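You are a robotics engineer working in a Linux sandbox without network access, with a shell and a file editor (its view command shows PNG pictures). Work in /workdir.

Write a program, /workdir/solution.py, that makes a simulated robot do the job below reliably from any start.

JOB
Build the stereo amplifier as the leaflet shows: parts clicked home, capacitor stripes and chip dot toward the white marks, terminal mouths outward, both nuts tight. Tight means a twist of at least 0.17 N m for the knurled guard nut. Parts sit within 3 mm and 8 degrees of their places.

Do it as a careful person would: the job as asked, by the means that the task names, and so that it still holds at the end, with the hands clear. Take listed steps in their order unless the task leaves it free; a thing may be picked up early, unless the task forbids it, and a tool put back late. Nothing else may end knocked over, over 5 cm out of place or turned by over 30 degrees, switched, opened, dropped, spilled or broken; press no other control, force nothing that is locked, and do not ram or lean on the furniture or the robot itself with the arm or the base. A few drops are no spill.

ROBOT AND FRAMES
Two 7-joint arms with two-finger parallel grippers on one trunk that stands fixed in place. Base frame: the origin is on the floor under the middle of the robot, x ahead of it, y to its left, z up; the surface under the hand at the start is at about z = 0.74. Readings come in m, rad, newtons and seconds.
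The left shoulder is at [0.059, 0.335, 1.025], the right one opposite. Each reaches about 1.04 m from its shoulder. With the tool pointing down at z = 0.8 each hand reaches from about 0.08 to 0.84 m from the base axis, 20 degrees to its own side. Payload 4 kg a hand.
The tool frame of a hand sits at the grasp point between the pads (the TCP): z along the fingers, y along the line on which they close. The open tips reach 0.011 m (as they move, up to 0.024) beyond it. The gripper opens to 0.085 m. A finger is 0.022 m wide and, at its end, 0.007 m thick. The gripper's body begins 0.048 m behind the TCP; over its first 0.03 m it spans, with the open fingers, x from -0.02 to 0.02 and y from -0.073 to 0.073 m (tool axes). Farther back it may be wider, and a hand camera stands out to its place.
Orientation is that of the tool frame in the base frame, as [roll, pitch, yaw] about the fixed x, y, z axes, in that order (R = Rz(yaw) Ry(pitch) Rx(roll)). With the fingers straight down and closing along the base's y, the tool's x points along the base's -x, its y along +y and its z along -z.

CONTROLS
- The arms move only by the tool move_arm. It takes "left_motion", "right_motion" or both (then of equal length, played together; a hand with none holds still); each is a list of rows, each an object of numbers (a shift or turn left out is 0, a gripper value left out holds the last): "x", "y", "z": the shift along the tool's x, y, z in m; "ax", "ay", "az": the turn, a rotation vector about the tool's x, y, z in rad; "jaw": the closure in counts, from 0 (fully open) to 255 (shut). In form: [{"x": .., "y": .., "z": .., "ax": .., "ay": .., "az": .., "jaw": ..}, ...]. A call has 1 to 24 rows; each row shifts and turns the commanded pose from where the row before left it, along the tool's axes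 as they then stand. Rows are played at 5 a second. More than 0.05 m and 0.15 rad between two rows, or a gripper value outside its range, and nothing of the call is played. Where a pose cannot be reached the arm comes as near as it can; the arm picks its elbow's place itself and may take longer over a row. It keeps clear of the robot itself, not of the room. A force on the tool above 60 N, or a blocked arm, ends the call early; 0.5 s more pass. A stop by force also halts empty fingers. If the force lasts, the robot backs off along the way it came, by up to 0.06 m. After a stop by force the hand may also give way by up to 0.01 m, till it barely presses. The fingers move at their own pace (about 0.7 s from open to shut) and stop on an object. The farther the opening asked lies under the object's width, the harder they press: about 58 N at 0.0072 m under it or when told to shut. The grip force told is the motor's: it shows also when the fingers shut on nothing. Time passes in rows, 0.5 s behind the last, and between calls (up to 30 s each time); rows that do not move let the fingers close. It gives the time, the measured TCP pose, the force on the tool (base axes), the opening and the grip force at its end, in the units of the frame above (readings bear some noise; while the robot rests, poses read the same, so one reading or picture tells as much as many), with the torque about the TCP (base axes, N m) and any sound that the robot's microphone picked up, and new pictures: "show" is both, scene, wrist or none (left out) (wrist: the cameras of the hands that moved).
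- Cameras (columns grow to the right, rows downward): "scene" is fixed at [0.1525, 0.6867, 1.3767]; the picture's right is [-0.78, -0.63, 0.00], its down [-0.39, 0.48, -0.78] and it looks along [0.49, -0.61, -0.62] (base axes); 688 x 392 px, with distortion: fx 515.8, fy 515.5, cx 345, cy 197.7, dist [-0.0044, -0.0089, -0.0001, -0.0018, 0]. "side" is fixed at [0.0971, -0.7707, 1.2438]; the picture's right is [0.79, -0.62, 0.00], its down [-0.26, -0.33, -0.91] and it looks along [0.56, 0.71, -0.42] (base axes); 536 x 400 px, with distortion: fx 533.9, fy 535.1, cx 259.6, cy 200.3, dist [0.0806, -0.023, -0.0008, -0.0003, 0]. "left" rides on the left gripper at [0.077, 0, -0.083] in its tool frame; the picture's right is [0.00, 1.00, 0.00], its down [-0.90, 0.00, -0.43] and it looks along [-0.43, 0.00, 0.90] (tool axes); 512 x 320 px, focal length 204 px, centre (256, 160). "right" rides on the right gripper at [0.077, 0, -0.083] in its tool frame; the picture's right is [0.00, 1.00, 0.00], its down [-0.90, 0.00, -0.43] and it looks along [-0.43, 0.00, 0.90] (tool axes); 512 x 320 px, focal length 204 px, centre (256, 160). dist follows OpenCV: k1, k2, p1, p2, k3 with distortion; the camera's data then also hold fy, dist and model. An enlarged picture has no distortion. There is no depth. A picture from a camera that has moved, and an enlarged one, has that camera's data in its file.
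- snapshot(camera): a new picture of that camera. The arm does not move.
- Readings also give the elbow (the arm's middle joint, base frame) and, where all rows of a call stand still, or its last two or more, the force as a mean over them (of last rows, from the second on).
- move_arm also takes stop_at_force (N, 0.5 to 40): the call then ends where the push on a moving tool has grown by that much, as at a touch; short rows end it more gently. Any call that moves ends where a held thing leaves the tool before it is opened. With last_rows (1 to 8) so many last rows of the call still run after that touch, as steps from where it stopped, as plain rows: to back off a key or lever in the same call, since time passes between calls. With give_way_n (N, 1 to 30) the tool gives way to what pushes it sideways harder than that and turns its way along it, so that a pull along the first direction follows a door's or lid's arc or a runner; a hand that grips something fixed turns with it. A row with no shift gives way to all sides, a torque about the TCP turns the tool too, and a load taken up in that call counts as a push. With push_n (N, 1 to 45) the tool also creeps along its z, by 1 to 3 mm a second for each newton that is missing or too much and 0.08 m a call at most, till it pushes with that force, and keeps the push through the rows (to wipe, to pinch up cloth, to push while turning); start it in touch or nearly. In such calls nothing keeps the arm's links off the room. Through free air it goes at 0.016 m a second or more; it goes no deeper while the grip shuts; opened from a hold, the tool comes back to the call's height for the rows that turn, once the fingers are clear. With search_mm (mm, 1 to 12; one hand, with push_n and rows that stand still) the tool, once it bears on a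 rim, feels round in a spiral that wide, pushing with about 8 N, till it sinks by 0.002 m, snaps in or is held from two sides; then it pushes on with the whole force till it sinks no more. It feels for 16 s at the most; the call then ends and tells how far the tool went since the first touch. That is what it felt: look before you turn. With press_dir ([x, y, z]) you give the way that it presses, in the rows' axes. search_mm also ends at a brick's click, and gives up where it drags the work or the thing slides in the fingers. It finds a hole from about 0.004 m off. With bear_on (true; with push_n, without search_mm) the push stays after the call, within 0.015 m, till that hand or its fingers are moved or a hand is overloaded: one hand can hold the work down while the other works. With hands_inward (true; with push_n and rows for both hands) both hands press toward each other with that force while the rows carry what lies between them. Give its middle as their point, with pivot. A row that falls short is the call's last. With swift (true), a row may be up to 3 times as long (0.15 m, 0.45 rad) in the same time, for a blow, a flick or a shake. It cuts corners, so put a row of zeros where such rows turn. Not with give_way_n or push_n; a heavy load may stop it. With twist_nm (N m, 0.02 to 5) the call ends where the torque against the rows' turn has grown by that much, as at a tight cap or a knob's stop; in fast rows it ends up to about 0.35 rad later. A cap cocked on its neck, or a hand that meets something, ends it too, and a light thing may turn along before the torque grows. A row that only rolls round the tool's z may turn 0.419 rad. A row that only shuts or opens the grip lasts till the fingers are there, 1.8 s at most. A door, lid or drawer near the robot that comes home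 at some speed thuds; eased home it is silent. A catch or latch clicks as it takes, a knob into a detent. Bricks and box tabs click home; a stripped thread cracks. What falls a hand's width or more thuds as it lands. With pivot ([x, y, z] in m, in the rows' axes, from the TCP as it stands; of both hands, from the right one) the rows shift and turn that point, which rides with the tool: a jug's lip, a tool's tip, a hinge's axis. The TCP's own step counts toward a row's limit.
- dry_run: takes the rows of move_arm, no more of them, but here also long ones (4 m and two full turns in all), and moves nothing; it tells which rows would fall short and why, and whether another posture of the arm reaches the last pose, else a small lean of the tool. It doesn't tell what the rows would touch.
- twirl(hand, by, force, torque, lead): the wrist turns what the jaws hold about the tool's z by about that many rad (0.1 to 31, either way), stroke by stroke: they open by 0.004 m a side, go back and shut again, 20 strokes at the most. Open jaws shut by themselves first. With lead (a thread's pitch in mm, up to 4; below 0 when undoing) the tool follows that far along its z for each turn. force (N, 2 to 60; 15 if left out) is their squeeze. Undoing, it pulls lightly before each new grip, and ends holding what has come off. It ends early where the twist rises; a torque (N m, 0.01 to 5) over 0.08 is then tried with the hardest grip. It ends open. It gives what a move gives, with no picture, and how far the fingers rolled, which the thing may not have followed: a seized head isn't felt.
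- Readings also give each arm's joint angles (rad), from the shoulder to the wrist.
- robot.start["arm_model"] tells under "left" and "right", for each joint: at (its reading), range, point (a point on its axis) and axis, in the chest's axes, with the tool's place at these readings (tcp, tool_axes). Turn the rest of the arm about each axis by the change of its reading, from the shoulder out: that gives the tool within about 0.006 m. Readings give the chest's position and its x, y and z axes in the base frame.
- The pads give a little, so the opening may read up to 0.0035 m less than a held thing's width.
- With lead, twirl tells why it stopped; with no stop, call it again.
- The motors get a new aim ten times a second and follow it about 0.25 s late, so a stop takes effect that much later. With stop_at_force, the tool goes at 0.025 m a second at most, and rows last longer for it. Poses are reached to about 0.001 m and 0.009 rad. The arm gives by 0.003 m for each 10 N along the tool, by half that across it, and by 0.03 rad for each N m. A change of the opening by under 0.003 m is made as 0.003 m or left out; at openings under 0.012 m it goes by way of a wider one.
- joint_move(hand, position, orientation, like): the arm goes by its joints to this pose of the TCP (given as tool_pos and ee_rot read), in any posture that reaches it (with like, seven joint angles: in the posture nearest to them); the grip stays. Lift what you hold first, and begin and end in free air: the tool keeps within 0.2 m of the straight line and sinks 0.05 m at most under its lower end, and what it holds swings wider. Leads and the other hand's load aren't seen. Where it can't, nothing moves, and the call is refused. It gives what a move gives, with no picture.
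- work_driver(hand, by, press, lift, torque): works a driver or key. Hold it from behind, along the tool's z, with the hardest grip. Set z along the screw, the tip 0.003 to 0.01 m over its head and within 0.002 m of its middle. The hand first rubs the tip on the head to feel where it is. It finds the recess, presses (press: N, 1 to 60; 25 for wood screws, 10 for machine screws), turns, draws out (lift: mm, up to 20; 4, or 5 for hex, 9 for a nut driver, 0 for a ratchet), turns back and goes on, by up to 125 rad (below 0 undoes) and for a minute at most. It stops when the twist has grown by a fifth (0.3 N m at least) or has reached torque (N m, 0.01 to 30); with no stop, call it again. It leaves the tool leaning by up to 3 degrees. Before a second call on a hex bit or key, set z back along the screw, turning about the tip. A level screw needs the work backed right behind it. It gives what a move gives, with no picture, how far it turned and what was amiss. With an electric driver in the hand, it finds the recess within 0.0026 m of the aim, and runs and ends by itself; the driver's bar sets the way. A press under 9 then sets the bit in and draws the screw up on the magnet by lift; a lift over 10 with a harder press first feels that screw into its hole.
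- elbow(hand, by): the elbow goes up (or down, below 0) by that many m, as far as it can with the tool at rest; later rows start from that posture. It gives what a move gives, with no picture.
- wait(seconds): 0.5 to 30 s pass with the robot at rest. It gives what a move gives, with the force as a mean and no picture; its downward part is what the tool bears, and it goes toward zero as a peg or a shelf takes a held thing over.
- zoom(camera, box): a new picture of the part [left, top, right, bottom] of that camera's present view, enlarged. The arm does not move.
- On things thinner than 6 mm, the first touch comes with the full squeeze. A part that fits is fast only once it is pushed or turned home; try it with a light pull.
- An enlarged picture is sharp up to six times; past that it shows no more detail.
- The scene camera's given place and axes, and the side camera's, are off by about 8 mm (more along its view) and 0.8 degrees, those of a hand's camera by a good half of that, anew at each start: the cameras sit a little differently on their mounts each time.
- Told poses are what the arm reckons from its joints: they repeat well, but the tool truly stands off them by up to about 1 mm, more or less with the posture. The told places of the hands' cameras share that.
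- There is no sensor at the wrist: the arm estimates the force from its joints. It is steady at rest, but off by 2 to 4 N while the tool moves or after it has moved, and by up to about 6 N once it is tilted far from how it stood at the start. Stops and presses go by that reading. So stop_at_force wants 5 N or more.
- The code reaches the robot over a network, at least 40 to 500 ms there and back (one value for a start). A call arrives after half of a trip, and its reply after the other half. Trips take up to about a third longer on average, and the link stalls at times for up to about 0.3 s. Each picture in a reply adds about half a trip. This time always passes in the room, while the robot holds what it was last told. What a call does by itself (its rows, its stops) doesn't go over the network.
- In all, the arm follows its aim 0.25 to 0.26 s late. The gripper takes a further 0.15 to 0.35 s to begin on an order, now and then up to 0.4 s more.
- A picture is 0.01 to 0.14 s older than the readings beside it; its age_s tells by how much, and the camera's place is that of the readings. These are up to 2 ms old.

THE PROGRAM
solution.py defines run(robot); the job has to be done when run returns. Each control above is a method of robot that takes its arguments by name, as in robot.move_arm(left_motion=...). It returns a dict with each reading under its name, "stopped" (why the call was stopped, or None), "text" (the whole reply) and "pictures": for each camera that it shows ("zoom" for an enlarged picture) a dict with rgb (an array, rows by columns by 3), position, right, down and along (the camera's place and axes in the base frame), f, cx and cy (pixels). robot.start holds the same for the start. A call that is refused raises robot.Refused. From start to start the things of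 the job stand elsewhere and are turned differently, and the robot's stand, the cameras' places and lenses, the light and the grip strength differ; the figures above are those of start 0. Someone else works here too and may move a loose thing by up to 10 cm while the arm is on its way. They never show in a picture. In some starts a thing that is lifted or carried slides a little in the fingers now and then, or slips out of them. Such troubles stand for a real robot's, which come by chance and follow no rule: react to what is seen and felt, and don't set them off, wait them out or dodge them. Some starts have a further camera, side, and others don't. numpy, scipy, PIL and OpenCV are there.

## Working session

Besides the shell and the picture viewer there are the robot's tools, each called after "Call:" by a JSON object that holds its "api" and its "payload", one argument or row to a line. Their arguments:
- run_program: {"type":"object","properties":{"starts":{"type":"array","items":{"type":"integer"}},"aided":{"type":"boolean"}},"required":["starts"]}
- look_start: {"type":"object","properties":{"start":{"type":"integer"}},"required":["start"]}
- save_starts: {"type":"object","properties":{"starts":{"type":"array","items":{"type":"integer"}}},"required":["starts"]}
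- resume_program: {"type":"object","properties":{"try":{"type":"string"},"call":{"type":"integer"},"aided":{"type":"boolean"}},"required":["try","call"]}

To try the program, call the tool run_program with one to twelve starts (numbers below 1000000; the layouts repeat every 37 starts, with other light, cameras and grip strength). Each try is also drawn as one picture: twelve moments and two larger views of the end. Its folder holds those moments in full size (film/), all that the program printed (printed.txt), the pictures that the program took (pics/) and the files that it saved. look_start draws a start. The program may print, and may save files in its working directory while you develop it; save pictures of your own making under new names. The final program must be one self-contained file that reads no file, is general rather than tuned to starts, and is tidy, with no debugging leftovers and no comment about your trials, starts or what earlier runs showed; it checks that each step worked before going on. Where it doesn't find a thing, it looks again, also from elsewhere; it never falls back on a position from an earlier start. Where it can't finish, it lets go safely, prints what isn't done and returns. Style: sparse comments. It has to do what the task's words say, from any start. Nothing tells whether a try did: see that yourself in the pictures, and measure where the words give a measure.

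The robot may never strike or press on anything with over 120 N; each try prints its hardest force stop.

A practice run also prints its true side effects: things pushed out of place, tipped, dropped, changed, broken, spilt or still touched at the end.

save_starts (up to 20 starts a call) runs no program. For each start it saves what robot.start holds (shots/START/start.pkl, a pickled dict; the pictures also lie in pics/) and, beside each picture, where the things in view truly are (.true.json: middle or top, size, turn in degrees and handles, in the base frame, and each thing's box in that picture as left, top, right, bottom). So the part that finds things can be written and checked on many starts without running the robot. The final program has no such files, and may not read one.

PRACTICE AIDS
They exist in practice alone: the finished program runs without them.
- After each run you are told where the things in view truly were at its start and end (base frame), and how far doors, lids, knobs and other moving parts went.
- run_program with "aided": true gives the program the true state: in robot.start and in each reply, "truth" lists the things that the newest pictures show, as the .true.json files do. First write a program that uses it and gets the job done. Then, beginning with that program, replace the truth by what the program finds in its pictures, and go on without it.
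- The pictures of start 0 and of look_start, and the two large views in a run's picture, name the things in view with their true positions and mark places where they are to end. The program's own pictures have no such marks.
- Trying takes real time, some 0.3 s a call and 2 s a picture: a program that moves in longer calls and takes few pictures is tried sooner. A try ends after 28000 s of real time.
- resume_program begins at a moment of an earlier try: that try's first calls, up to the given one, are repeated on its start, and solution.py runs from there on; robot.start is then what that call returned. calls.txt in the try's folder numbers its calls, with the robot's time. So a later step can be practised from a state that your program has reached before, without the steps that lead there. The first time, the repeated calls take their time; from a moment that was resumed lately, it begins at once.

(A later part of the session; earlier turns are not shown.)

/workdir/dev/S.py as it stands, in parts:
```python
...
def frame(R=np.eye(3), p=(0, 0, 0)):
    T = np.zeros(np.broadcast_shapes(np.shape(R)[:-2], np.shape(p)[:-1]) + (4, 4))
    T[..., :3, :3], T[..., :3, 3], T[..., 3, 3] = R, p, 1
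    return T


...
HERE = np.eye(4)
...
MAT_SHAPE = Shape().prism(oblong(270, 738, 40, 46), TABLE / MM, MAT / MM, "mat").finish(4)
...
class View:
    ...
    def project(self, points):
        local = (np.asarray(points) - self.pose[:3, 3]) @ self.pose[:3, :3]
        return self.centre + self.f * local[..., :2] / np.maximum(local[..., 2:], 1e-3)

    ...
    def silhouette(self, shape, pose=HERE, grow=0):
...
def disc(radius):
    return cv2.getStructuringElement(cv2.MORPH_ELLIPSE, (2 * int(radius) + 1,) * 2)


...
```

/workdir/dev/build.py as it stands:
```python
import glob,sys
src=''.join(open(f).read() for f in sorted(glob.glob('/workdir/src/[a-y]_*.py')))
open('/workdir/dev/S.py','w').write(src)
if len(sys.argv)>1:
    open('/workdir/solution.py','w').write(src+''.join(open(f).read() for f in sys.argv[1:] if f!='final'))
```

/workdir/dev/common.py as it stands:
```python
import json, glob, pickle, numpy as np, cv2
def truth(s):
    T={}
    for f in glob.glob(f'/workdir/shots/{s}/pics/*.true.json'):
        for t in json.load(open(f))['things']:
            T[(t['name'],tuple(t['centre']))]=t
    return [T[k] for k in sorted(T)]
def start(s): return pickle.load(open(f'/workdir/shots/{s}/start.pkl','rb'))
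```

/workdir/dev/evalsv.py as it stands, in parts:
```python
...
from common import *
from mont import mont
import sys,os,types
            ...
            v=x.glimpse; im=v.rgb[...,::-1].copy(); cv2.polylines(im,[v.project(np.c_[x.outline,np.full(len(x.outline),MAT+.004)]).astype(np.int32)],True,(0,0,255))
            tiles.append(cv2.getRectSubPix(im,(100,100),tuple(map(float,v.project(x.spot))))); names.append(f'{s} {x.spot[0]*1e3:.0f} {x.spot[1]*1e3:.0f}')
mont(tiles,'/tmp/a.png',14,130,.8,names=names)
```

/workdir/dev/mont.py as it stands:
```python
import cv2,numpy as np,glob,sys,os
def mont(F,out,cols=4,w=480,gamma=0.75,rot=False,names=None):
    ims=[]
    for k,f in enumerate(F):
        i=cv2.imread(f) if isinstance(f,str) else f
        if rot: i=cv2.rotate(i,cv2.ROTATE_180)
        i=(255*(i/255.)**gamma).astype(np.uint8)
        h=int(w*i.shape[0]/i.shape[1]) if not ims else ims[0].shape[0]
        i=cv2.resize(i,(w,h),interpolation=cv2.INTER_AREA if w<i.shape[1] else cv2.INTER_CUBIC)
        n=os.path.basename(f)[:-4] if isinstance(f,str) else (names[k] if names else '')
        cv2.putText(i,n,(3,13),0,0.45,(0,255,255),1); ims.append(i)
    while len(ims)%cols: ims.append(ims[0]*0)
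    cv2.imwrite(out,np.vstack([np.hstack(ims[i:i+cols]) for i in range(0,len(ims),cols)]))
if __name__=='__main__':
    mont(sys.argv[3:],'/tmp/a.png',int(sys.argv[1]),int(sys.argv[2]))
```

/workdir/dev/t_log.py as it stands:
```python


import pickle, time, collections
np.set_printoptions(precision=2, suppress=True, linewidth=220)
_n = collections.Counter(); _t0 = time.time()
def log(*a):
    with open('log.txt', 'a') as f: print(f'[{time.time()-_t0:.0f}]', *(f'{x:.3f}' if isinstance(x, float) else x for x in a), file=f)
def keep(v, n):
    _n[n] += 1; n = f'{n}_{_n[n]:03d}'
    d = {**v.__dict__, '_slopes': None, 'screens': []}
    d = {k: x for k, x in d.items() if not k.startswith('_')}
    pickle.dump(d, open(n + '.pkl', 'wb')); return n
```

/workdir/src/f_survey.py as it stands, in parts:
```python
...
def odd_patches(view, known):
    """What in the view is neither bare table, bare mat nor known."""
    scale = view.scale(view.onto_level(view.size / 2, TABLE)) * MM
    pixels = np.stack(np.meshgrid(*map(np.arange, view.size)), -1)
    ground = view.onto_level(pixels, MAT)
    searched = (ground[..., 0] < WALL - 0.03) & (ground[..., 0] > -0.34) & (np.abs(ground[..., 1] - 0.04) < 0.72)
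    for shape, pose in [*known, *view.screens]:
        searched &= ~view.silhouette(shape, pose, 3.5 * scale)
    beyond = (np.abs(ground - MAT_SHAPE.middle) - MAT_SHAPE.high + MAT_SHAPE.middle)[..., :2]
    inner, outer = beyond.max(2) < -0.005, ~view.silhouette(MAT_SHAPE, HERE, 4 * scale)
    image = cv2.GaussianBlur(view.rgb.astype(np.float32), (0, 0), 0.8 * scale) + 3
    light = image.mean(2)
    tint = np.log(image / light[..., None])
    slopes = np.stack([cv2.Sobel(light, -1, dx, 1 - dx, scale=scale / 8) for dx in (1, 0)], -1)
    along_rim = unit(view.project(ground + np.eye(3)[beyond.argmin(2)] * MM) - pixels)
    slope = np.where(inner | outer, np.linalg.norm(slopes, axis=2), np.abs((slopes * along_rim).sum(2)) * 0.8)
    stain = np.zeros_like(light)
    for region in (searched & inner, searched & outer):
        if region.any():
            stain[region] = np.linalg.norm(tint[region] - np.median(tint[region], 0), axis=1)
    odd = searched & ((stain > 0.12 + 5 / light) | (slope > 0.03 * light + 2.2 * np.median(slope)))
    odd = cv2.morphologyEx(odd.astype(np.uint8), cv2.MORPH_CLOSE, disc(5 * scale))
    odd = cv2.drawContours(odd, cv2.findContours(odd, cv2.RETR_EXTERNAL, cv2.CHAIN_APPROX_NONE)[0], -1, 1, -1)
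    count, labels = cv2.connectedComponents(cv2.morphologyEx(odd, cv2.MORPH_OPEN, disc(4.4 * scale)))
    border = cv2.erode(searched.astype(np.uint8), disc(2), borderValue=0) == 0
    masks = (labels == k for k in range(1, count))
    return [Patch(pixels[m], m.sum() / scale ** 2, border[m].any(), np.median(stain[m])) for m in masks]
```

Call:
{"api": "run_program", "payload": {
  "starts": [2,4,5,6,9,10,14,21,25,26,27,34]
}}

```text
start 2: the program ran to its end; ended at 675 s after 447 calls; force stops 0; side effects: none; picture: runs/011_start2/film.png
truly, at the start (base frame, m): amplifier chassis middle [0.571, -0.05, 0.787], turned -90.0 degrees; spacer sleeve middle [0.417, -0.457, 0.761], turned -38.0 degrees; spacer sleeve middle [0.575, -0.264, 0.769], turned 65.0 degrees; heat sink middle [0.507, 0.308, 0.759], turned 134.0 degrees; guard plate middle [0.706, -0.05, 0.762], turned -90.0 degrees; amplifier chip middle [0.441, -0.161, 0.746], turned -42.0 degrees; relay middle [0.615, 0.382, 0.748], turned 108.0 degrees; blade fuse middle [0.471, 0.164, 0.746], turned -94.0 degrees; smoothing capacitor middle [0.536, 0.384, 0.751], turned -5.0 degrees; output choke middle [0.725, 0.173, 0.755], turned -161.0 degrees; terminal block middle [0.772, -0.341, 0.747], turned -8.0 degrees; small tone knob middle [0.711, -0.22, 0.756], turned -77.0 degrees; knurled guard nut middle [0.628, -0.388, 0.754], turned -105.0 degrees; smoothing capacitor middle [0.835, 0.272, 0.751], turned -141.0 degrees; output choke middle [0.586, 0.344, 0.748], turned -96.0 degrees; terminal block middle [0.607, -0.474, 0.747], turned -13.0 degrees
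truly, at the end (base frame, m): amplifier chassis middle [0.571, -0.05, 0.787], turned -90.0 degrees; spacer sleeve middle [0.417, -0.457, 0.761], turned -38.0 degrees; spacer sleeve middle [0.575, -0.264, 0.769], turned 65.0 degrees; heat sink middle [0.507, 0.308, 0.759], turned 134.0 degrees; guard plate middle [0.706, -0.05, 0.762], turned -90.0 degrees; amplifier chip middle [0.441, -0.161, 0.746], turned -42.0 degrees; relay middle [0.615, 0.382, 0.748], turned 108.0 degrees; blade fuse middle [0.471, 0.164, 0.746], turned -94.0 degrees; smoothing capacitor middle [0.536, 0.384, 0.751], turned -5.0 degrees; output choke middle [0.725, 0.173, 0.755], turned -161.0 degrees; terminal block middle [0.772, -0.341, 0.747], turned -8.0 degrees; small tone knob middle [0.711, -0.22, 0.756], turned -77.0 degrees; knurled guard nut middle [0.628, -0.388, 0.754], turned -105.0 degrees; smoothing capacitor middle [0.835, 0.272, 0.751], turned -141.0 degrees; output choke middle [0.586, 0.344, 0.748], turned -96.0 degrees; terminal block middle [0.607, -0.474, 0.747], turned -13.0 degrees

start 4: the program ran to its end; ended at 578 s after 425 calls; force stops 0; side effects: none; picture: runs/011_start4/film.png
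truly, at the start (base frame, m): amplifier chassis middle [0.621, -0.05, 0.787], turned -90.0 degrees; spacer sleeve middle [0.528, -0.308, 0.769], turned -142.0 degrees; spacer sleeve middle [0.664, -0.371, 0.769], turned 128.0 degrees; heat sink middle [0.367, 0.105, 0.751], turned -43.0 degrees; guard plate middle [0.756, -0.05, 0.762], turned -90.0 degrees; amplifier chip middle [0.843, 0.256, 0.746], turned -60.0 degrees; relay middle [0.791, 0.186, 0.756], turned 20.0 degrees; blade fuse middle [0.753, 0.377, 0.743], turned -173.0 degrees; smoothing capacitor middle [0.672, 0.388, 0.751], turned -94.0 degrees; output choke middle [0.527, 0.299, 0.755], turned 134.0 degrees; terminal block middle [0.774, -0.433, 0.751], turned -90.0 degrees; small tone knob middle [0.628, -0.395, 0.756], turned 39.0 degrees; knurled guard nut middle [0.69, -0.431, 0.75], turned 12.0 degrees; smoothing capacitor middle [0.581, 0.401, 0.751], turned -170.0 degrees; output choke middle [0.473, 0.302, 0.747], turned 26.0 degrees; terminal block middle [0.756, -0.366, 0.755], turned 165.0 degrees
truly, at the end (base frame, m): amplifier chassis middle [0.621, -0.05, 0.787], turned -90.0 degrees; spacer sleeve middle [0.528, -0.308, 0.769], turned -142.0 degrees; spacer sleeve middle [0.664, -0.371, 0.769], turned 128.0 degrees; heat sink middle [0.367, 0.105, 0.751], turned -43.0 degrees; guard plate middle [0.756, -0.05, 0.762], turned -90.0 degrees; amplifier chip middle [0.843, 0.256, 0.746], turned -60.0 degrees; relay middle [0.791, 0.186, 0.756], turned 20.0 degrees; blade fuse middle [0.753, 0.377, 0.743], turned -173.0 degrees; smoothing capacitor middle [0.672, 0.388, 0.751], turned -94.0 degrees; output choke middle [0.527, 0.299, 0.755], turned 134.0 degrees; terminal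 block middle [0.774, -0.433, 0.751], turned -90.0 degrees; small tone knob middle [0.628, -0.395, 0.756], turned 39.0 degrees; knurled guard nut middle [0.69, -0.431, 0.75], turned 12.0 degrees; smoothing capacitor middle [0.581, 0.401, 0.751], turned -170.0 degrees; output choke middle [0.473, 0.302, 0.747], turned 26.0 degrees; terminal block middle [0.756, -0.366, 0.755], turned 165.0 degrees

start 5: the program ran to its end; ended at 476 s after 360 calls; force stops 0; side effects: none; picture: runs/011_start5/film.png
truly, at the start (base frame, m): amplifier chassis middle [0.571, 0.15, 0.787], turned -90.0 degrees; spacer sleeve middle [0.356, -0.075, 0.761], turned 143.0 degrees; spacer sleeve middle [0.602, -0.242, 0.761], turned 104.0 degrees; heat sink middle [0.43, 0.58, 0.751], turned 50.0 degrees; guard plate middle [0.706, 0.15, 0.762], turned -90.0 degrees; amplifier chip middle [0.456, 0.108, 0.748], turned 121.0 degrees; relay middle [0.722, 0.511, 0.756], turned -81.0 degrees; blade fuse middle [0.638, 0.461, 0.751], turned -36.0 degrees; smoothing capacitor middle [0.654, 0.37, 0.759], turned -149.0 degrees; output choke middle [0.642, 0.555, 0.747], turned 116.0 degrees; terminal block middle [0.432, 0.01, 0.747], turned -58.0 degrees; small tone knob middle [0.722, -0.132, 0.756], turned -99.0 degrees; knurled guard nut middle [0.639, -0.341, 0.746], turned 14.0 degrees; smoothing capacitor middle [0.593, 0.534, 0.755], turned 124.0 degrees; output choke middle [0.506, 0.392, 0.755], turned -163.0 degrees; terminal block middle [0.605, -0.297, 0.747], turned 59.0 degrees
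truly, at the end (base frame, m): amplifier chassis middle [0.571, 0.15, 0.787], turned -90.0 degrees; spacer sleeve middle [0.356, -0.075, 0.761], turned 143.0 degrees; spacer sleeve middle [0.602, -0.242, 0.761], turned 104.0 degrees; heat sink middle [0.43, 0.58, 0.751], turned 50.0 degrees; guard plate middle [0.706, 0.15, 0.762], turned -90.0 degrees; amplifier chip middle [0.456, 0.108, 0.748], turned 121.0 degrees; relay middle [0.722, 0.511, 0.756], turned -81.0 degrees; blade fuse middle [0.638, 0.461, 0.751], turned -36.0 degrees; smoothing capacitor middle [0.654, 0.37, 0.759], turned -149.0 degrees; output choke middle [0.642, 0.555, 0.747], turned 116.0 degrees; terminal block middle [0.432, 0.01, 0.747], turned -58.0 degrees; small tone knob middle [0.722, -0.132, 0.756], turned -99.0 degrees; knurled guard nut middle [0.639, -0.341, 0.746], turned 14.0 degrees; smoothing capacitor middle [0.593, 0.534, 0.755], turned 124.0 degrees; output choke middle [0.506, 0.392, 0.755], turned -163.0 degrees; terminal block middle [0.605, -0.297, 0.747], turned 59.0 degrees

start 6: the program ran to its end; ended at 542 s after 414 calls; force stops 0; side effects: none; picture: runs/011_start6/film.png
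truly, at the start (base frame, m): amplifier chassis middle [0.621, 0.1, 0.787], turned -90.0 degrees; spacer sleeve middle [0.606, -0.124, 0.769], turned -54.0 degrees; spacer sleeve middle [0.507, -0.015, 0.761], turned -33.0 degrees; heat sink middle [0.473, 0.518, 0.751], turned 173.0 degrees; guard plate middle [0.756, 0.1, 0.762], turned -90.0 degrees; amplifier chip middle [0.617, 0.35, 0.754], turned -130.0 degrees; relay middle [0.922, 0.378, 0.748], turned 155.0 degrees; blade fuse middle [0.528, 0.318, 0.751], turned -6.0 degrees; smoothing capacitor middle [0.507, 0.253, 0.751], turned 0.0 degrees; output choke middle [0.683, 0.343, 0.755], turned 164.0 degrees; terminal block middle [0.664, -0.088, 0.755], turned -169.0 degrees; small tone knob middle [0.487, 0.045, 0.748], turned -42.0 degrees; knurled guard nut middle [0.652, -0.278, 0.75], turned -66.0 degrees; smoothing capacitor middle [0.674, 0.393, 0.759], turned -112.0 degrees; output choke middle [0.608, 0.517, 0.747], turned 11.0 degrees; terminal block middle [0.702, -0.326, 0.747], turned -54.0 degrees
truly, at the end (base frame, m): amplifier chassis middle [0.621, 0.1, 0.787], turned -90.0 degrees; spacer sleeve middle [0.606, -0.124, 0.769], turned -54.0 degrees; spacer sleeve middle [0.507, -0.015, 0.761], turned -33.0 degrees; heat sink middle [0.473, 0.518, 0.751], turned 173.0 degrees; guard plate middle [0.756, 0.1, 0.762], turned -90.0 degrees; amplifier chip middle [0.617, 0.35, 0.754], turned -130.0 degrees; relay middle [0.922, 0.378, 0.748], turned 155.0 degrees; blade fuse middle [0.528, 0.318, 0.751], turned -6.0 degrees; smoothing capacitor middle [0.507, 0.253, 0.751], turned 0.0 degrees; output choke middle [0.683, 0.343, 0.755], turned 164.0 degrees; terminal block middle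 [0.664, -0.088, 0.755], turned -169.0 degrees; small tone knob middle [0.487, 0.045, 0.748], turned -42.0 degrees; knurled guard nut middle [0.652, -0.278, 0.75], turned -66.0 degrees; smoothing capacitor middle [0.674, 0.393, 0.759], turned -112.0 degrees; output choke middle [0.608, 0.517, 0.747], turned 11.0 degrees; terminal block middle [0.702, -0.326, 0.747], turned -54.0 degrees

start 9: the program ran to its end; ended at 770 s after 437 calls; force stops 0; side effects: none; picture: runs/011_start9/film.png
truly, at the start (base frame, m): amplifier chassis middle [0.571, 0.1, 0.787], turned -90.0 degrees; spacer sleeve middle [0.696, -0.033, 0.769], turned 7.0 degrees; spacer sleeve middle [0.641, -0.094, 0.769], turned -168.0 degrees; heat sink middle [0.525, 0.493, 0.756], turned -103.0 degrees; guard plate middle [0.706, 0.1, 0.762], turned -90.0 degrees; amplifier chip middle [0.587, 0.528, 0.746], turned -128.0 degrees; relay middle [0.765, 0.357, 0.749], turned 152.0 degrees; blade fuse middle [0.525, 0.392, 0.751], turned -20.0 degrees; smoothing capacitor middle [0.64, 0.423, 0.759], turned -158.0 degrees; output choke middle [0.429, 0.059, 0.747], turned -43.0 degrees; terminal block middle [0.731, -0.038, 0.755], turned -33.0 degrees; small tone knob middle [0.656, -0.301, 0.748], turned 41.0 degrees; knurled guard nut middle [0.7, -0.186, 0.754], turned 28.0 degrees; smoothing capacitor middle [0.757, 0.27, 0.754], turned -23.0 degrees; output choke middle [0.81, 0.388, 0.747], turned -141.0 degrees; terminal block middle [0.574, -0.13, 0.755], turned 177.0 degrees
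truly, at the end (base frame, m): amplifier chassis middle [0.571, 0.1, 0.787], turned -90.0 degrees; spacer sleeve middle [0.696, -0.033, 0.769], turned 7.0 degrees; spacer sleeve middle [0.641, -0.094, 0.769], turned -168.0 degrees; heat sink middle [0.525, 0.493, 0.756], turned -103.0 degrees; guard plate middle [0.706, 0.1, 0.762], turned -90.0 degrees; amplifier chip middle [0.587, 0.528, 0.746], turned -128.0 degrees; relay middle [0.765, 0.357, 0.749], turned 152.0 degrees; blade fuse middle [0.525, 0.392, 0.751], turned -20.0 degrees; smoothing capacitor middle [0.64, 0.423, 0.759], turned -158.0 degrees; output choke middle [0.429, 0.059, 0.747], turned -43.0 degrees; terminal block middle [0.731, -0.038, 0.755], turned -33.0 degrees; small tone knob middle [0.656, -0.301, 0.748], turned 41.0 degrees; knurled guard nut middle [0.7, -0.186, 0.754], turned 28.0 degrees; smoothing capacitor middle [0.757, 0.27, 0.754], turned -23.0 degrees; output choke middle [0.81, 0.388, 0.747], turned -141.0 degrees; terminal block middle [0.574, -0.13, 0.755], turned 177.0 degrees

start 10: the program ran to its end; ended at 564 s after 405 calls; force stops 0; side effects: none; picture: runs/011_start10/film.png
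truly, at the start (base frame, m): amplifier chassis middle [0.571, 0.05, 0.787], turned -90.0 degrees; spacer sleeve middle [0.7, -0.107, 0.769], turned -92.0 degrees; spacer sleeve middle [0.64, -0.297, 0.769], turned -34.0 degrees; heat sink middle [0.834, 0.308, 0.751], turned 145.0 degrees; guard plate middle [0.706, 0.05, 0.762], turned -90.0 degrees; amplifier chip middle [0.569, 0.364, 0.754], turned -134.0 degrees; relay middle [0.515, 0.378, 0.756], turned 101.0 degrees; blade fuse middle [0.764, 0.097, 0.743], turned -87.0 degrees; smoothing capacitor middle [0.804, 0.381, 0.751], turned 74.0 degrees; output choke middle [0.614, 0.475, 0.747], turned -82.0 degrees; terminal block middle [0.677, -0.336, 0.747], turned -100.0 degrees; small tone knob middle [0.738, -0.3, 0.756], turned 24.0 degrees; knurled guard nut middle [0.713, -0.38, 0.746], turned 165.0 degrees; smoothing capacitor middle [0.731, 0.402, 0.759], turned 68.0 degrees; output choke middle [0.406, 0.353, 0.747], turned 109.0 degrees; terminal block middle [0.556, -0.139, 0.755], turned 149.0 degrees
truly, at the end (base frame, m): amplifier chassis middle [0.571, 0.05, 0.787], turned -90.0 degrees; spacer sleeve middle [0.7, -0.107, 0.769], turned -92.0 degrees; spacer sleeve middle [0.64, -0.297, 0.769], turned -34.0 degrees; heat sink middle [0.834, 0.308, 0.751], turned 145.0 degrees; guard plate middle [0.706, 0.05, 0.762], turned -90.0 degrees; amplifier chip middle [0.569, 0.364, 0.754], turned -134.0 degrees; relay middle [0.515, 0.378, 0.756], turned 101.0 degrees; blade fuse middle [0.764, 0.097, 0.743], turned -87.0 degrees; smoothing capacitor middle [0.804, 0.381, 0.751], turned 74.0 degrees; output choke middle [0.614, 0.475, 0.747], turned -82.0 degrees; terminal block middle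 [0.677, -0.336, 0.747], turned -100.0 degrees; small tone knob middle [0.738, -0.3, 0.756], turned 24.0 degrees; knurled guard nut middle [0.713, -0.38, 0.746], turned 165.0 degrees; smoothing capacitor middle [0.731, 0.402, 0.759], turned 68.0 degrees; output choke middle [0.406, 0.353, 0.747], turned 109.0 degrees; terminal block middle [0.556, -0.139, 0.755], turned 149.0 degrees

start 14: the program ran to its end; ended at 551 s after 419 calls; force stops 0; side effects: none; picture: runs/011_start14/film.png
truly, at the start (base frame, m): amplifier chassis middle [0.621, 0.1, 0.787], turned -90.0 degrees; spacer sleeve middle [0.848, -0.203, 0.761], turned -118.0 degrees; spacer sleeve middle [0.781, -0.31, 0.761], turned -134.0 degrees; heat sink middle [0.648, 0.361, 0.759], turned -17.0 degrees; guard plate middle [0.756, 0.1, 0.762], turned -90.0 degrees; amplifier chip middle [0.791, 0.407, 0.754], turned 0.0 degrees; relay middle [0.712, 0.307, 0.756], turned 10.0 degrees; blade fuse middle [0.579, 0.318, 0.751], turned 47.0 degrees; smoothing capacitor middle [0.766, 0.29, 0.759], turned 143.0 degrees; output choke middle [0.732, 0.423, 0.755], turned -162.0 degrees; terminal block middle [0.526, -0.171, 0.755], turned -177.0 degrees; small tone knob middle [0.768, -0.184, 0.756], turned -51.0 degrees; knurled guard nut middle [0.667, -0.282, 0.75], turned 2.0 degrees; smoothing capacitor middle [0.521, 0.515, 0.751], turned -15.0 degrees; output choke middle [0.651, 0.538, 0.747], turned 110.0 degrees; terminal block middle [0.625, -0.13, 0.755], turned 117.0 degrees
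truly, at the end (base frame, m): amplifier chassis middle [0.621, 0.1, 0.787], turned -90.0 degrees; spacer sleeve middle [0.848, -0.203, 0.761], turned -118.0 degrees; spacer sleeve middle [0.781, -0.31, 0.761], turned -134.0 degrees; heat sink middle [0.648, 0.361, 0.759], turned -17.0 degrees; guard plate middle [0.756, 0.1, 0.762], turned -90.0 degrees; amplifier chip middle [0.791, 0.407, 0.754], turned 0.0 degrees; relay middle [0.712, 0.307, 0.756], turned 10.0 degrees; blade fuse middle [0.579, 0.318, 0.751], turned 47.0 degrees; smoothing capacitor middle [0.766, 0.29, 0.759], turned 143.0 degrees; output choke middle [0.732, 0.423, 0.755], turned -162.0 degrees; terminal block middle [0.526, -0.171, 0.755], turned -177.0 degrees; small tone knob middle [0.768, -0.184, 0.756], turned -51.0 degrees; knurled guard nut middle [0.667, -0.282, 0.75], turned 2.0 degrees; smoothing capacitor middle [0.521, 0.515, 0.751], turned -15.0 degrees; output choke middle [0.651, 0.538, 0.747], turned 110.0 degrees; terminal block middle [0.625, -0.13, 0.755], turned 117.0 degrees

start 21: the program ran to its end; ended at 450 s after 375 calls; force stops 0; side effects: none; picture: runs/011_start21/film.png
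truly, at the start (base frame, m): amplifier chassis middle [0.571, 0.1, 0.787], turned -90.0 degrees; spacer sleeve middle [0.448, -0.315, 0.761], turned -174.0 degrees; spacer sleeve middle [0.655, -0.161, 0.769], turned -108.0 degrees; heat sink middle [0.458, 0.488, 0.751], turned -126.0 degrees; guard plate middle [0.706, 0.1, 0.762], turned -90.0 degrees; amplifier chip middle [0.604, 0.387, 0.754], turned -57.0 degrees; relay middle [0.603, 0.483, 0.751], turned 112.0 degrees; blade fuse middle [0.453, 0.15, 0.743], turned -169.0 degrees; smoothing capacitor middle [0.718, 0.291, 0.759], turned -14.0 degrees; output choke middle [0.632, 0.323, 0.755], turned 76.0 degrees; terminal block middle [0.628, -0.292, 0.749], turned -112.0 degrees; small tone knob middle [0.596, -0.093, 0.756], turned -89.0 degrees; knurled guard nut middle [0.374, -0.066, 0.746], turned 20.0 degrees; smoothing capacitor middle [0.67, 0.522, 0.751], turned -153.0 degrees; output choke middle [0.67, 0.318, 0.755], turned -148.0 degrees; terminal block middle [0.716, -0.036, 0.755], turned -53.0 degrees
truly, at the end (base frame, m): amplifier chassis middle [0.571, 0.1, 0.787], turned -90.0 degrees; spacer sleeve middle [0.448, -0.315, 0.761], turned -174.0 degrees; spacer sleeve middle [0.655, -0.161, 0.769], turned -108.0 degrees; heat sink middle [0.458, 0.488, 0.751], turned -126.0 degrees; guard plate middle [0.706, 0.1, 0.762], turned -90.0 degrees; amplifier chip middle [0.604, 0.387, 0.754], turned -57.0 degrees; relay middle [0.603, 0.483, 0.751], turned 112.0 degrees; blade fuse middle [0.453, 0.15, 0.743], turned -169.0 degrees; smoothing capacitor middle [0.718, 0.291, 0.759], turned -14.0 degrees; output choke middle [0.632, 0.323, 0.755], turned 76.0 degrees; terminal block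 middle [0.628, -0.292, 0.749], turned -112.0 degrees; small tone knob middle [0.596, -0.093, 0.756], turned -89.0 degrees; knurled guard nut middle [0.374, -0.066, 0.746], turned 20.0 degrees; smoothing capacitor middle [0.67, 0.522, 0.751], turned -153.0 degrees; output choke middle [0.67, 0.318, 0.755], turned -148.0 degrees; terminal block middle [0.716, -0.036, 0.755], turned -53.0 degrees

start 25: the program ran to its end; ended at 674 s after 455 calls; force stops 0; side effects: none; picture: runs/011_start25/film.png
truly, at the start (base frame, m): amplifier chassis middle [0.571, 0.1, 0.787], turned -90.0 degrees; spacer sleeve middle [0.419, -0.058, 0.761], turned 156.0 degrees; spacer sleeve middle [0.629, -0.309, 0.761], turned 115.0 degrees; heat sink middle [0.421, 0.341, 0.751], turned 159.0 degrees; guard plate middle [0.706, 0.1, 0.762], turned -90.0 degrees; amplifier chip middle [0.45, 0.272, 0.746], turned -4.0 degrees; relay middle [0.698, 0.351, 0.756], turned -149.0 degrees; blade fuse middle [0.516, 0.318, 0.751], turned 74.0 degrees; smoothing capacitor middle [0.641, 0.502, 0.751], turned 89.0 degrees; output choke middle [0.705, 0.242, 0.755], turned -76.0 degrees; terminal block middle [0.542, -0.221, 0.755], turned -3.0 degrees; small tone knob middle [0.653, -0.195, 0.756], turned -111.0 degrees; knurled guard nut middle [0.528, -0.3, 0.746], turned 134.0 degrees; smoothing capacitor middle [0.723, 0.482, 0.756], turned 62.0 degrees; output choke middle [0.562, 0.448, 0.755], turned -66.0 degrees; terminal block middle [0.709, -0.056, 0.755], turned -123.0 degrees
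truly, at the end (base frame, m): amplifier chassis middle [0.571, 0.1, 0.787], turned -90.0 degrees; spacer sleeve middle [0.419, -0.058, 0.761], turned 156.0 degrees; spacer sleeve middle [0.629, -0.309, 0.761], turned 115.0 degrees; heat sink middle [0.421, 0.341, 0.751], turned 159.0 degrees; guard plate middle [0.706, 0.1, 0.762], turned -90.0 degrees; amplifier chip middle [0.45, 0.272, 0.746], turned -4.0 degrees; relay middle [0.698, 0.351, 0.756], turned -149.0 degrees; blade fuse middle [0.516, 0.318, 0.751], turned 74.0 degrees; smoothing capacitor middle [0.641, 0.502, 0.751], turned 89.0 degrees; output choke middle [0.705, 0.242, 0.755], turned -76.0 degrees; terminal block middle [0.542, -0.221, 0.755], turned -3.0 degrees; small tone knob middle [0.653, -0.195, 0.756], turned -111.0 degrees; knurled guard nut middle [0.528, -0.3, 0.746], turned 134.0 degrees; smoothing capacitor middle [0.723, 0.482, 0.756], turned 62.0 degrees; output choke middle [0.562, 0.448, 0.755], turned -66.0 degrees; terminal block middle [0.709, -0.056, 0.755], turned -123.0 degrees

start 26: the program ran to its end; ended at 534 s after 402 calls; force stops 0; side effects: none; picture: runs/011_start26/film.png
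truly, at the start (base frame, m): amplifier chassis middle [0.621, 0.0, 0.787], turned -90.0 degrees; spacer sleeve middle [0.763, -0.335, 0.769], turned -146.0 degrees; spacer sleeve middle [0.841, -0.336, 0.761], turned -16.0 degrees; heat sink middle [0.506, 0.193, 0.756], turned -6.0 degrees; guard plate middle [0.756, 0.0, 0.762], turned -90.0 degrees; amplifier chip middle [0.48, 0.375, 0.746], turned -153.0 degrees; relay middle [0.695, 0.313, 0.756], turned 33.0 degrees; blade fuse middle [0.497, 0.253, 0.743], turned 104.0 degrees; smoothing capacitor middle [0.648, 0.378, 0.757], turned 116.0 degrees; output choke middle [0.604, 0.254, 0.755], turned 8.0 degrees; terminal block middle [0.636, -0.387, 0.749], turned -62.0 degrees; small tone knob middle [0.611, -0.253, 0.756], turned -5.0 degrees; knurled guard nut middle [0.554, -0.19, 0.754], turned -88.0 degrees; smoothing capacitor middle [0.507, 0.096, 0.753], turned -177.0 degrees; output choke middle [0.705, 0.405, 0.747], turned -38.0 degrees; terminal block middle [0.703, -0.449, 0.747], turned 36.0 degrees
truly, at the end (base frame, m): amplifier chassis middle [0.621, 0.0, 0.787], turned -90.0 degrees; spacer sleeve middle [0.763, -0.335, 0.769], turned -146.0 degrees; spacer sleeve middle [0.841, -0.336, 0.761], turned -16.0 degrees; heat sink middle [0.506, 0.193, 0.756], turned -6.0 degrees; guard plate middle [0.756, 0.0, 0.762], turned -90.0 degrees; amplifier chip middle [0.48, 0.375, 0.746], turned -153.0 degrees; relay middle [0.695, 0.313, 0.756], turned 33.0 degrees; blade fuse middle [0.497, 0.253, 0.743], turned 104.0 degrees; smoothing capacitor middle [0.648, 0.378, 0.757], turned 116.0 degrees; output choke middle [0.604, 0.254, 0.755], turned 8.0 degrees; terminal block middle [0.636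, -0.387, 0.749], turned -62.0 degrees; small tone knob middle [0.611, -0.253, 0.756], turned -5.0 degrees; knurled guard nut middle [0.554, -0.19, 0.754], turned -88.0 degrees; smoothing capacitor middle [0.507, 0.096, 0.753], turned -177.0 degrees; output choke middle [0.705, 0.405, 0.747], turned -38.0 degrees; terminal block middle [0.703, -0.449, 0.747], turned 36.0 degrees

start 27: the program ran to its end; ended at 495 s after 368 calls; force stops 0; side effects: none; picture: runs/011_start27/film.png
truly, at the start (base frame, m): amplifier chassis middle [0.571, 0.05, 0.787], turned -90.0 degrees; spacer sleeve middle [0.545, -0.183, 0.769], turned -38.0 degrees; spacer sleeve middle [0.768, -0.2, 0.746], turned 94.0 degrees; heat sink middle [0.523, 0.331, 0.759], turned 125.0 degrees; guard plate middle [0.706, 0.05, 0.762], turned -90.0 degrees; amplifier chip middle [0.569, 0.249, 0.754], turned -125.0 degrees; relay middle [0.437, 0.106, 0.748], turned 162.0 degrees; blade fuse middle [0.606, 0.28, 0.751], turned 18.0 degrees; smoothing capacitor middle [0.636, 0.394, 0.759], turned -121.0 degrees; output choke middle [0.561, 0.494, 0.747], turned 105.0 degrees; terminal block middle [0.761, -0.314, 0.749], turned -26.0 degrees; small tone knob middle [0.757, -0.218, 0.752], turned 125.0 degrees; knurled guard nut middle [0.62, -0.186, 0.754], turned 69.0 degrees; smoothing capacitor middle [0.739, 0.27, 0.759], turned 65.0 degrees; output choke middle [0.611, 0.334, 0.755], turned 3.0 degrees; terminal block middle [0.502, -0.199, 0.755], turned -77.0 degrees
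truly, at the end (base frame, m): amplifier chassis middle [0.571, 0.05, 0.787], turned -90.0 degrees; spacer sleeve middle [0.545, -0.183, 0.769], turned -38.0 degrees; spacer sleeve middle [0.768, -0.2, 0.746], turned 94.0 degrees; heat sink middle [0.523, 0.331, 0.759], turned 125.0 degrees; guard plate middle [0.706, 0.05, 0.762], turned -90.0 degrees; amplifier chip middle [0.569, 0.249, 0.754], turned -125.0 degrees; relay middle [0.437, 0.106, 0.748], turned 162.0 degrees; blade fuse middle [0.606, 0.28, 0.751], turned 18.0 degrees; smoothing capacitor middle [0.636, 0.394, 0.759], turned -121.0 degrees; output choke middle [0.561, 0.494, 0.747], turned 105.0 degrees; terminal block middle [0.761, -0.314, 0.749], turned -26.0 degrees; small tone knob middle [0.757, -0.218, 0.752], turned 125.0 degrees; knurled guard nut middle [0.62, -0.186, 0.754], turned 69.0 degrees; smoothing capacitor middle [0.739, 0.27, 0.759], turned 65.0 degrees; output choke middle [0.611, 0.334, 0.755], turned 3.0 degrees; terminal block middle [0.502, -0.199, 0.755], turned -77.0 degrees

start 34: the program ran to its end; ended at 677 s after 445 calls; force stops 0; side effects: none; picture: runs/011_start34/film.png
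truly, at the start (base frame, m): amplifier chassis middle [0.571, -0.05, 0.787], turned -90.0 degrees; spacer sleeve middle [0.69, -0.41, 0.769], turned -106.0 degrees; spacer sleeve middle [0.455, -0.269, 0.746], turned -90.0 degrees; heat sink middle [0.496, 0.389, 0.751], turned -135.0 degrees; guard plate middle [0.706, -0.05, 0.762], turned -90.0 degrees; amplifier chip middle [0.566, 0.221, 0.754], turned 104.0 degrees; relay middle [0.418, 0.176, 0.748], turned -179.0 degrees; blade fuse middle [0.516, 0.24, 0.751], turned 86.0 degrees; smoothing capacitor middle [0.65, 0.388, 0.751], turned -79.0 degrees; output choke middle [0.822, 0.268, 0.747], turned 149.0 degrees; terminal block middle [0.421, -0.433, 0.747], turned -114.0 degrees; small tone knob middle [0.332, -0.193, 0.748], turned 123.0 degrees; knurled guard nut middle [0.735, -0.349, 0.754], turned -52.0 degrees; smoothing capacitor middle [0.808, 0.203, 0.751], turned 140.0 degrees; output choke middle [0.744, 0.208, 0.755], turned 10.0 degrees; terminal block middle [0.844, -0.37, 0.747], turned -114.0 degrees
truly, at the end (base frame, m): amplifier chassis middle [0.571, -0.05, 0.787], turned -90.0 degrees; spacer sleeve middle [0.69, -0.41, 0.769], turned -106.0 degrees; spacer sleeve middle [0.455, -0.269, 0.746], turned -90.0 degrees; heat sink middle [0.496, 0.389, 0.751], turned -135.0 degrees; guard plate middle [0.706, -0.05, 0.762], turned -90.0 degrees; amplifier chip middle [0.566, 0.221, 0.754], turned 104.0 degrees; relay middle [0.418, 0.176, 0.748], turned -179.0 degrees; blade fuse middle [0.516, 0.24, 0.751], turned 86.0 degrees; smoothing capacitor middle [0.65, 0.388, 0.751], turned -79.0 degrees; output choke middle [0.822, 0.268, 0.747], turned 149.0 degrees; terminal block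 middle [0.421, -0.433, 0.747], turned -114.0 degrees; small tone knob middle [0.332, -0.193, 0.748], turned 123.0 degrees; knurled guard nut middle [0.735, -0.349, 0.754], turned -52.0 degrees; smoothing capacitor middle [0.808, 0.203, 0.751], turned 140.0 degrees; output choke middle [0.744, 0.208, 0.755], turned 10.0 degrees; terminal block middle [0.844, -0.37, 0.747], turned -114.0 degrees
```

```bash
cd /workdir
grep -h trouble runs/011_*/log.txt; grep -c thing runs/011_*/log.txt; grep -h leaflet runs/011_*/log.txt; grep -h 'cal ' runs/011_*/log.txt | awk '{print $5}' | sort | head -3; for s in 9 34; do grep thing runs/011_start$s/log.txt | sed 's/.*\] \[/[/' | tr '\n' ' '; echo; done; cd dev; sed -i 's/^from mont/from mont/' evalsv.py; python3 evalsv.py ../runs/011_*; du -sh ../runs
```

```text
runs/011_start10/log.txt:23
runs/011_start14/log.txt:25
runs/011_start2/log.txt:27
runs/011_start21/log.txt:21
runs/011_start25/log.txt:28
runs/011_start26/log.txt:24
runs/011_start27/log.txt:21
runs/011_start34/log.txt:26
runs/011_start4/log.txt:25
runs/011_start5/log.txt:20
runs/011_start6/log.txt:24
runs/011_start9/log.txt:26
[56] leaflet 0.940 [206.13  46.62 -25.63   0.    -0.09   0.04]
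[54] leaflet 0.940 [203.24  44.83 -24.02   0.03  -0.47   2.4 ]
[61] leaflet 0.951 [207.71  27.21 -23.67  -0.03  -0.53   1.14]
[47] leaflet 0.949 [205.64  42.62 -24.24   0.02  -0.43   3.03]
[59] leaflet 0.926 [208.58  77.48 -25.7    0.01  -0.01  -0.76]
[54] leaflet 0.960 [202.42  16.7  -26.1    0.     0.02   2.22]
[53] leaflet 0.946 [206.82  46.25 -25.91  -0.    -0.02  -0.23]
[56] leaflet 0.960 [212.88  38.34 -25.75   0.     0.03   1.12]
[52] leaflet 0.925 [206.5   45.67 -25.67  -0.    -0.02   0.19]
[54] leaflet 0.932 [206.12  33.41 -25.54   0.02  -0.03  -0.06]
[53] leaflet 0.945 [205.89  83.54 -24.87   0.01  -0.09   0.2 ]
[73] leaflet 0.895 [204.34  46.78 -24.97   0.01  -0.14   0.09]
0.741
0.743
0.755
[-0.28, -0.06] [-0.55, -0.06] [-0.76, -0.06] [0.2, -0.06] [-0.45, -0.06] [-0.61, -0.06] [-0.07, -0.06] [-0.45, -0.06] [-0.21, -0.06] [-0.5, -0.06] [-0.48, -0.06] [-0.12, -0.06] [-0.02, -0.4] [-0.02, 0.17] [-0.02, -0.7] [-0.02, 0.17] [-0.02, -0.6] [-0.02, 0.23] [-0.02, -0.52] [-0.02, 0.26] [-0.02, -0.58] [-0.02, 0.1] [-0.02, -0.44] [-0.02, -0.25] [-0.02, -0.14] [-0.02, -0.32] 
[-0.38, -0.04] [-0.17, -0.04] [-0.31, -0.04] [0.44, -0.04] [0.27, -0.04] [-0.01, -0.04] [-0.23, -0.04] [-0.39, -0.04] [0.43, -0.04] [-0.22, -0.04] [-0.31, -0.04] [0.42, -0.04] [-0.15, -0.04] [-0.28, -0.04] [0.3, -0.04] [0.14, -0.43] [0.14, 0.36] [0.14, -0.55] [0.14, 0.25] [0.14, -0.54] [0.14, -0.12] [0.14, 0.23] [0.14, -0.33] [0.14, -0.41] [0.14, -0.46] [0.14, 0.38] 
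011_start10 16 things 23 maxerr 10 miss []
011_start14 15 things 25 maxerr 8 miss []
011_start2 16 things 27 maxerr 8 miss []
011_start21 16 things 21 maxerr 5 miss []
011_start25 16 things 28 maxerr 9 miss []
011_start26 14 things 24 maxerr 6 miss []
011_start27 15 things 21 maxerr 11 miss []
011_start34 17 things 26 maxerr 10 miss []
011_start4 16 things 25 maxerr 6 miss []
011_start5 15 things 20 maxerr 7 miss []
011_start6 16 things 24 maxerr 7 miss []
011_start9 15 things 26 maxerr 14 miss [('spacer sleeve', array([ 0.125, -0.087,  0.001]))]
1.2G	../runs
```

```bash
df -h /workdir | tail -1; ls /workdir/src /workdir/runs
```

```text
/dev/vda        252G  2.8G   79G   4% /
/workdir/runs:
003_start0
004_start0
005_start10
005_start8
006_start10
007_start3
007_start36
008_start22
008_start3
008_start36
009_start22
010_start10
010_start22
010_start5
011_start10
011_start14
011_start2
011_start21
011_start25
011_start26
011_start27
011_start34
011_start4
011_start5
011_start6
011_start9

/workdir/src:
a_geometry.py
b_shapes.py
c_fit.py
d_bench.py
e_arm.py
f_survey.py
h_workshop.py
```

View /tmp/a.png

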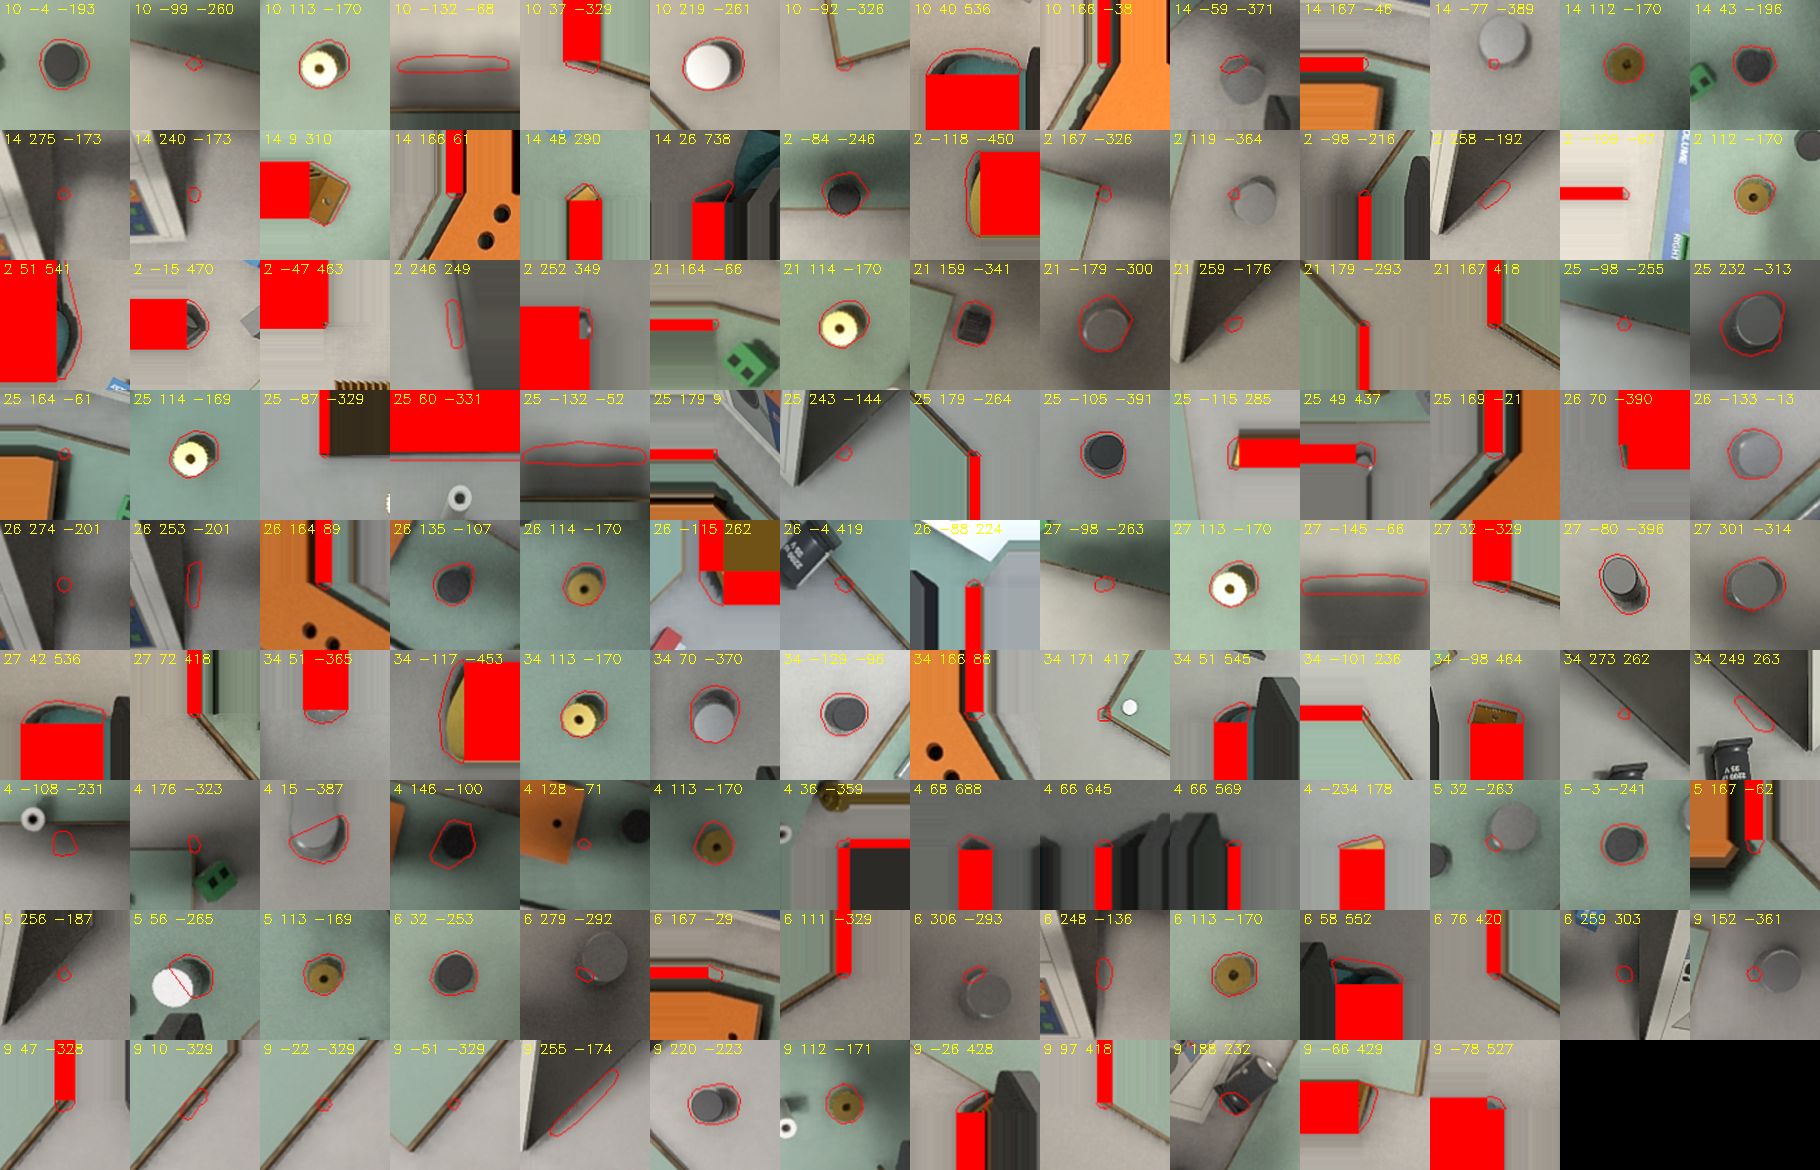

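```bash
cd /workdir; python3 - <<'E'
s=open('/workdir/src/f_survey.py').read()
s=s.replace('''    slopes = np.stack([cv2.Sobel(light, -1, dx, 1 - dx, scale=scale / 8) for dx in (1, 0)], -1)
''','''    sharp = light - cv2.GaussianBlur(light, (0, 0), 1.8 * scale)
    slopes = np.stack([cv2.Sobel(sharp, -1, dx, 1 - dx, scale=scale / 8) for dx in (1, 0)], -1)
''')
s=s.replace("(slope > 0.03 * light + 2.2 * np.median(slope))","(slope > 0.006 * light + 3.2 * np.median(slope[searched | inner | outer]))")
s=s.replace("(slope > 0.006 * light + 3.2 * np.median(slope[searched | inner | outer]))","(slope > 0.006 * light + 3 * np.median(slope))")
s=s.replace("cv2.morphologyEx(odd, cv2.MORPH_OPEN, disc(4.4 * scale))","cv2.morphologyEx(odd, cv2.MORPH_OPEN, disc(4.4 * scale), borderValue=0)")
s=s.replace("searched &= ~view.silhouette(shape, pose, 3.5 * scale)","searched &= ~view.silhouette(shape, pose, 4.5 * scale)")
s=s.replace("beyond.max(2) < -0.005, ~view.silhouette(MAT_SHAPE, HERE, 4 * scale)","beyond.max(2) < -0.007, ~view.silhouette(MAT_SHAPE, HERE, 5.5 * scale)")
open('/workdir/src/f_survey.py','w').write(s)
s=open('/workdir/dev/evalsv.py').read()
s=s.replace("cv2.getRectSubPix(im,(100,100),tuple(map(float,v.project(x.spot))))","cv2.getRectSubPix(cv2.copyMakeBorder(im,60,60,60,60,cv2.BORDER_CONSTANT),(100,100),tuple(map(float,v.project(x.spot)+60)))")
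open('/workdir/dev/evalsv.py','w').write(s)
E
cd dev; python3 build.py; python3 evalsv.py ../runs/011_*
```

```text
011_start10 16 things 29 maxerr 9 miss []
011_start14 15 things 20 maxerr 11 miss []
011_start2 16 things 22 maxerr 9 miss []
011_start21 16 things 21 maxerr 5 miss []
011_start25 16 things 32 maxerr 8 miss []
011_start26 14 things 28 maxerr 6 miss []
011_start27 15 things 30 maxerr 12 miss []
011_start34 17 things 36 maxerr 5 miss []
011_start4 16 things 21 maxerr 5 miss []
011_start5 15 things 17 maxerr 8 miss []
011_start6 16 things 25 maxerr 7 miss []
011_start9 15 things 24 maxerr 15 miss []
```

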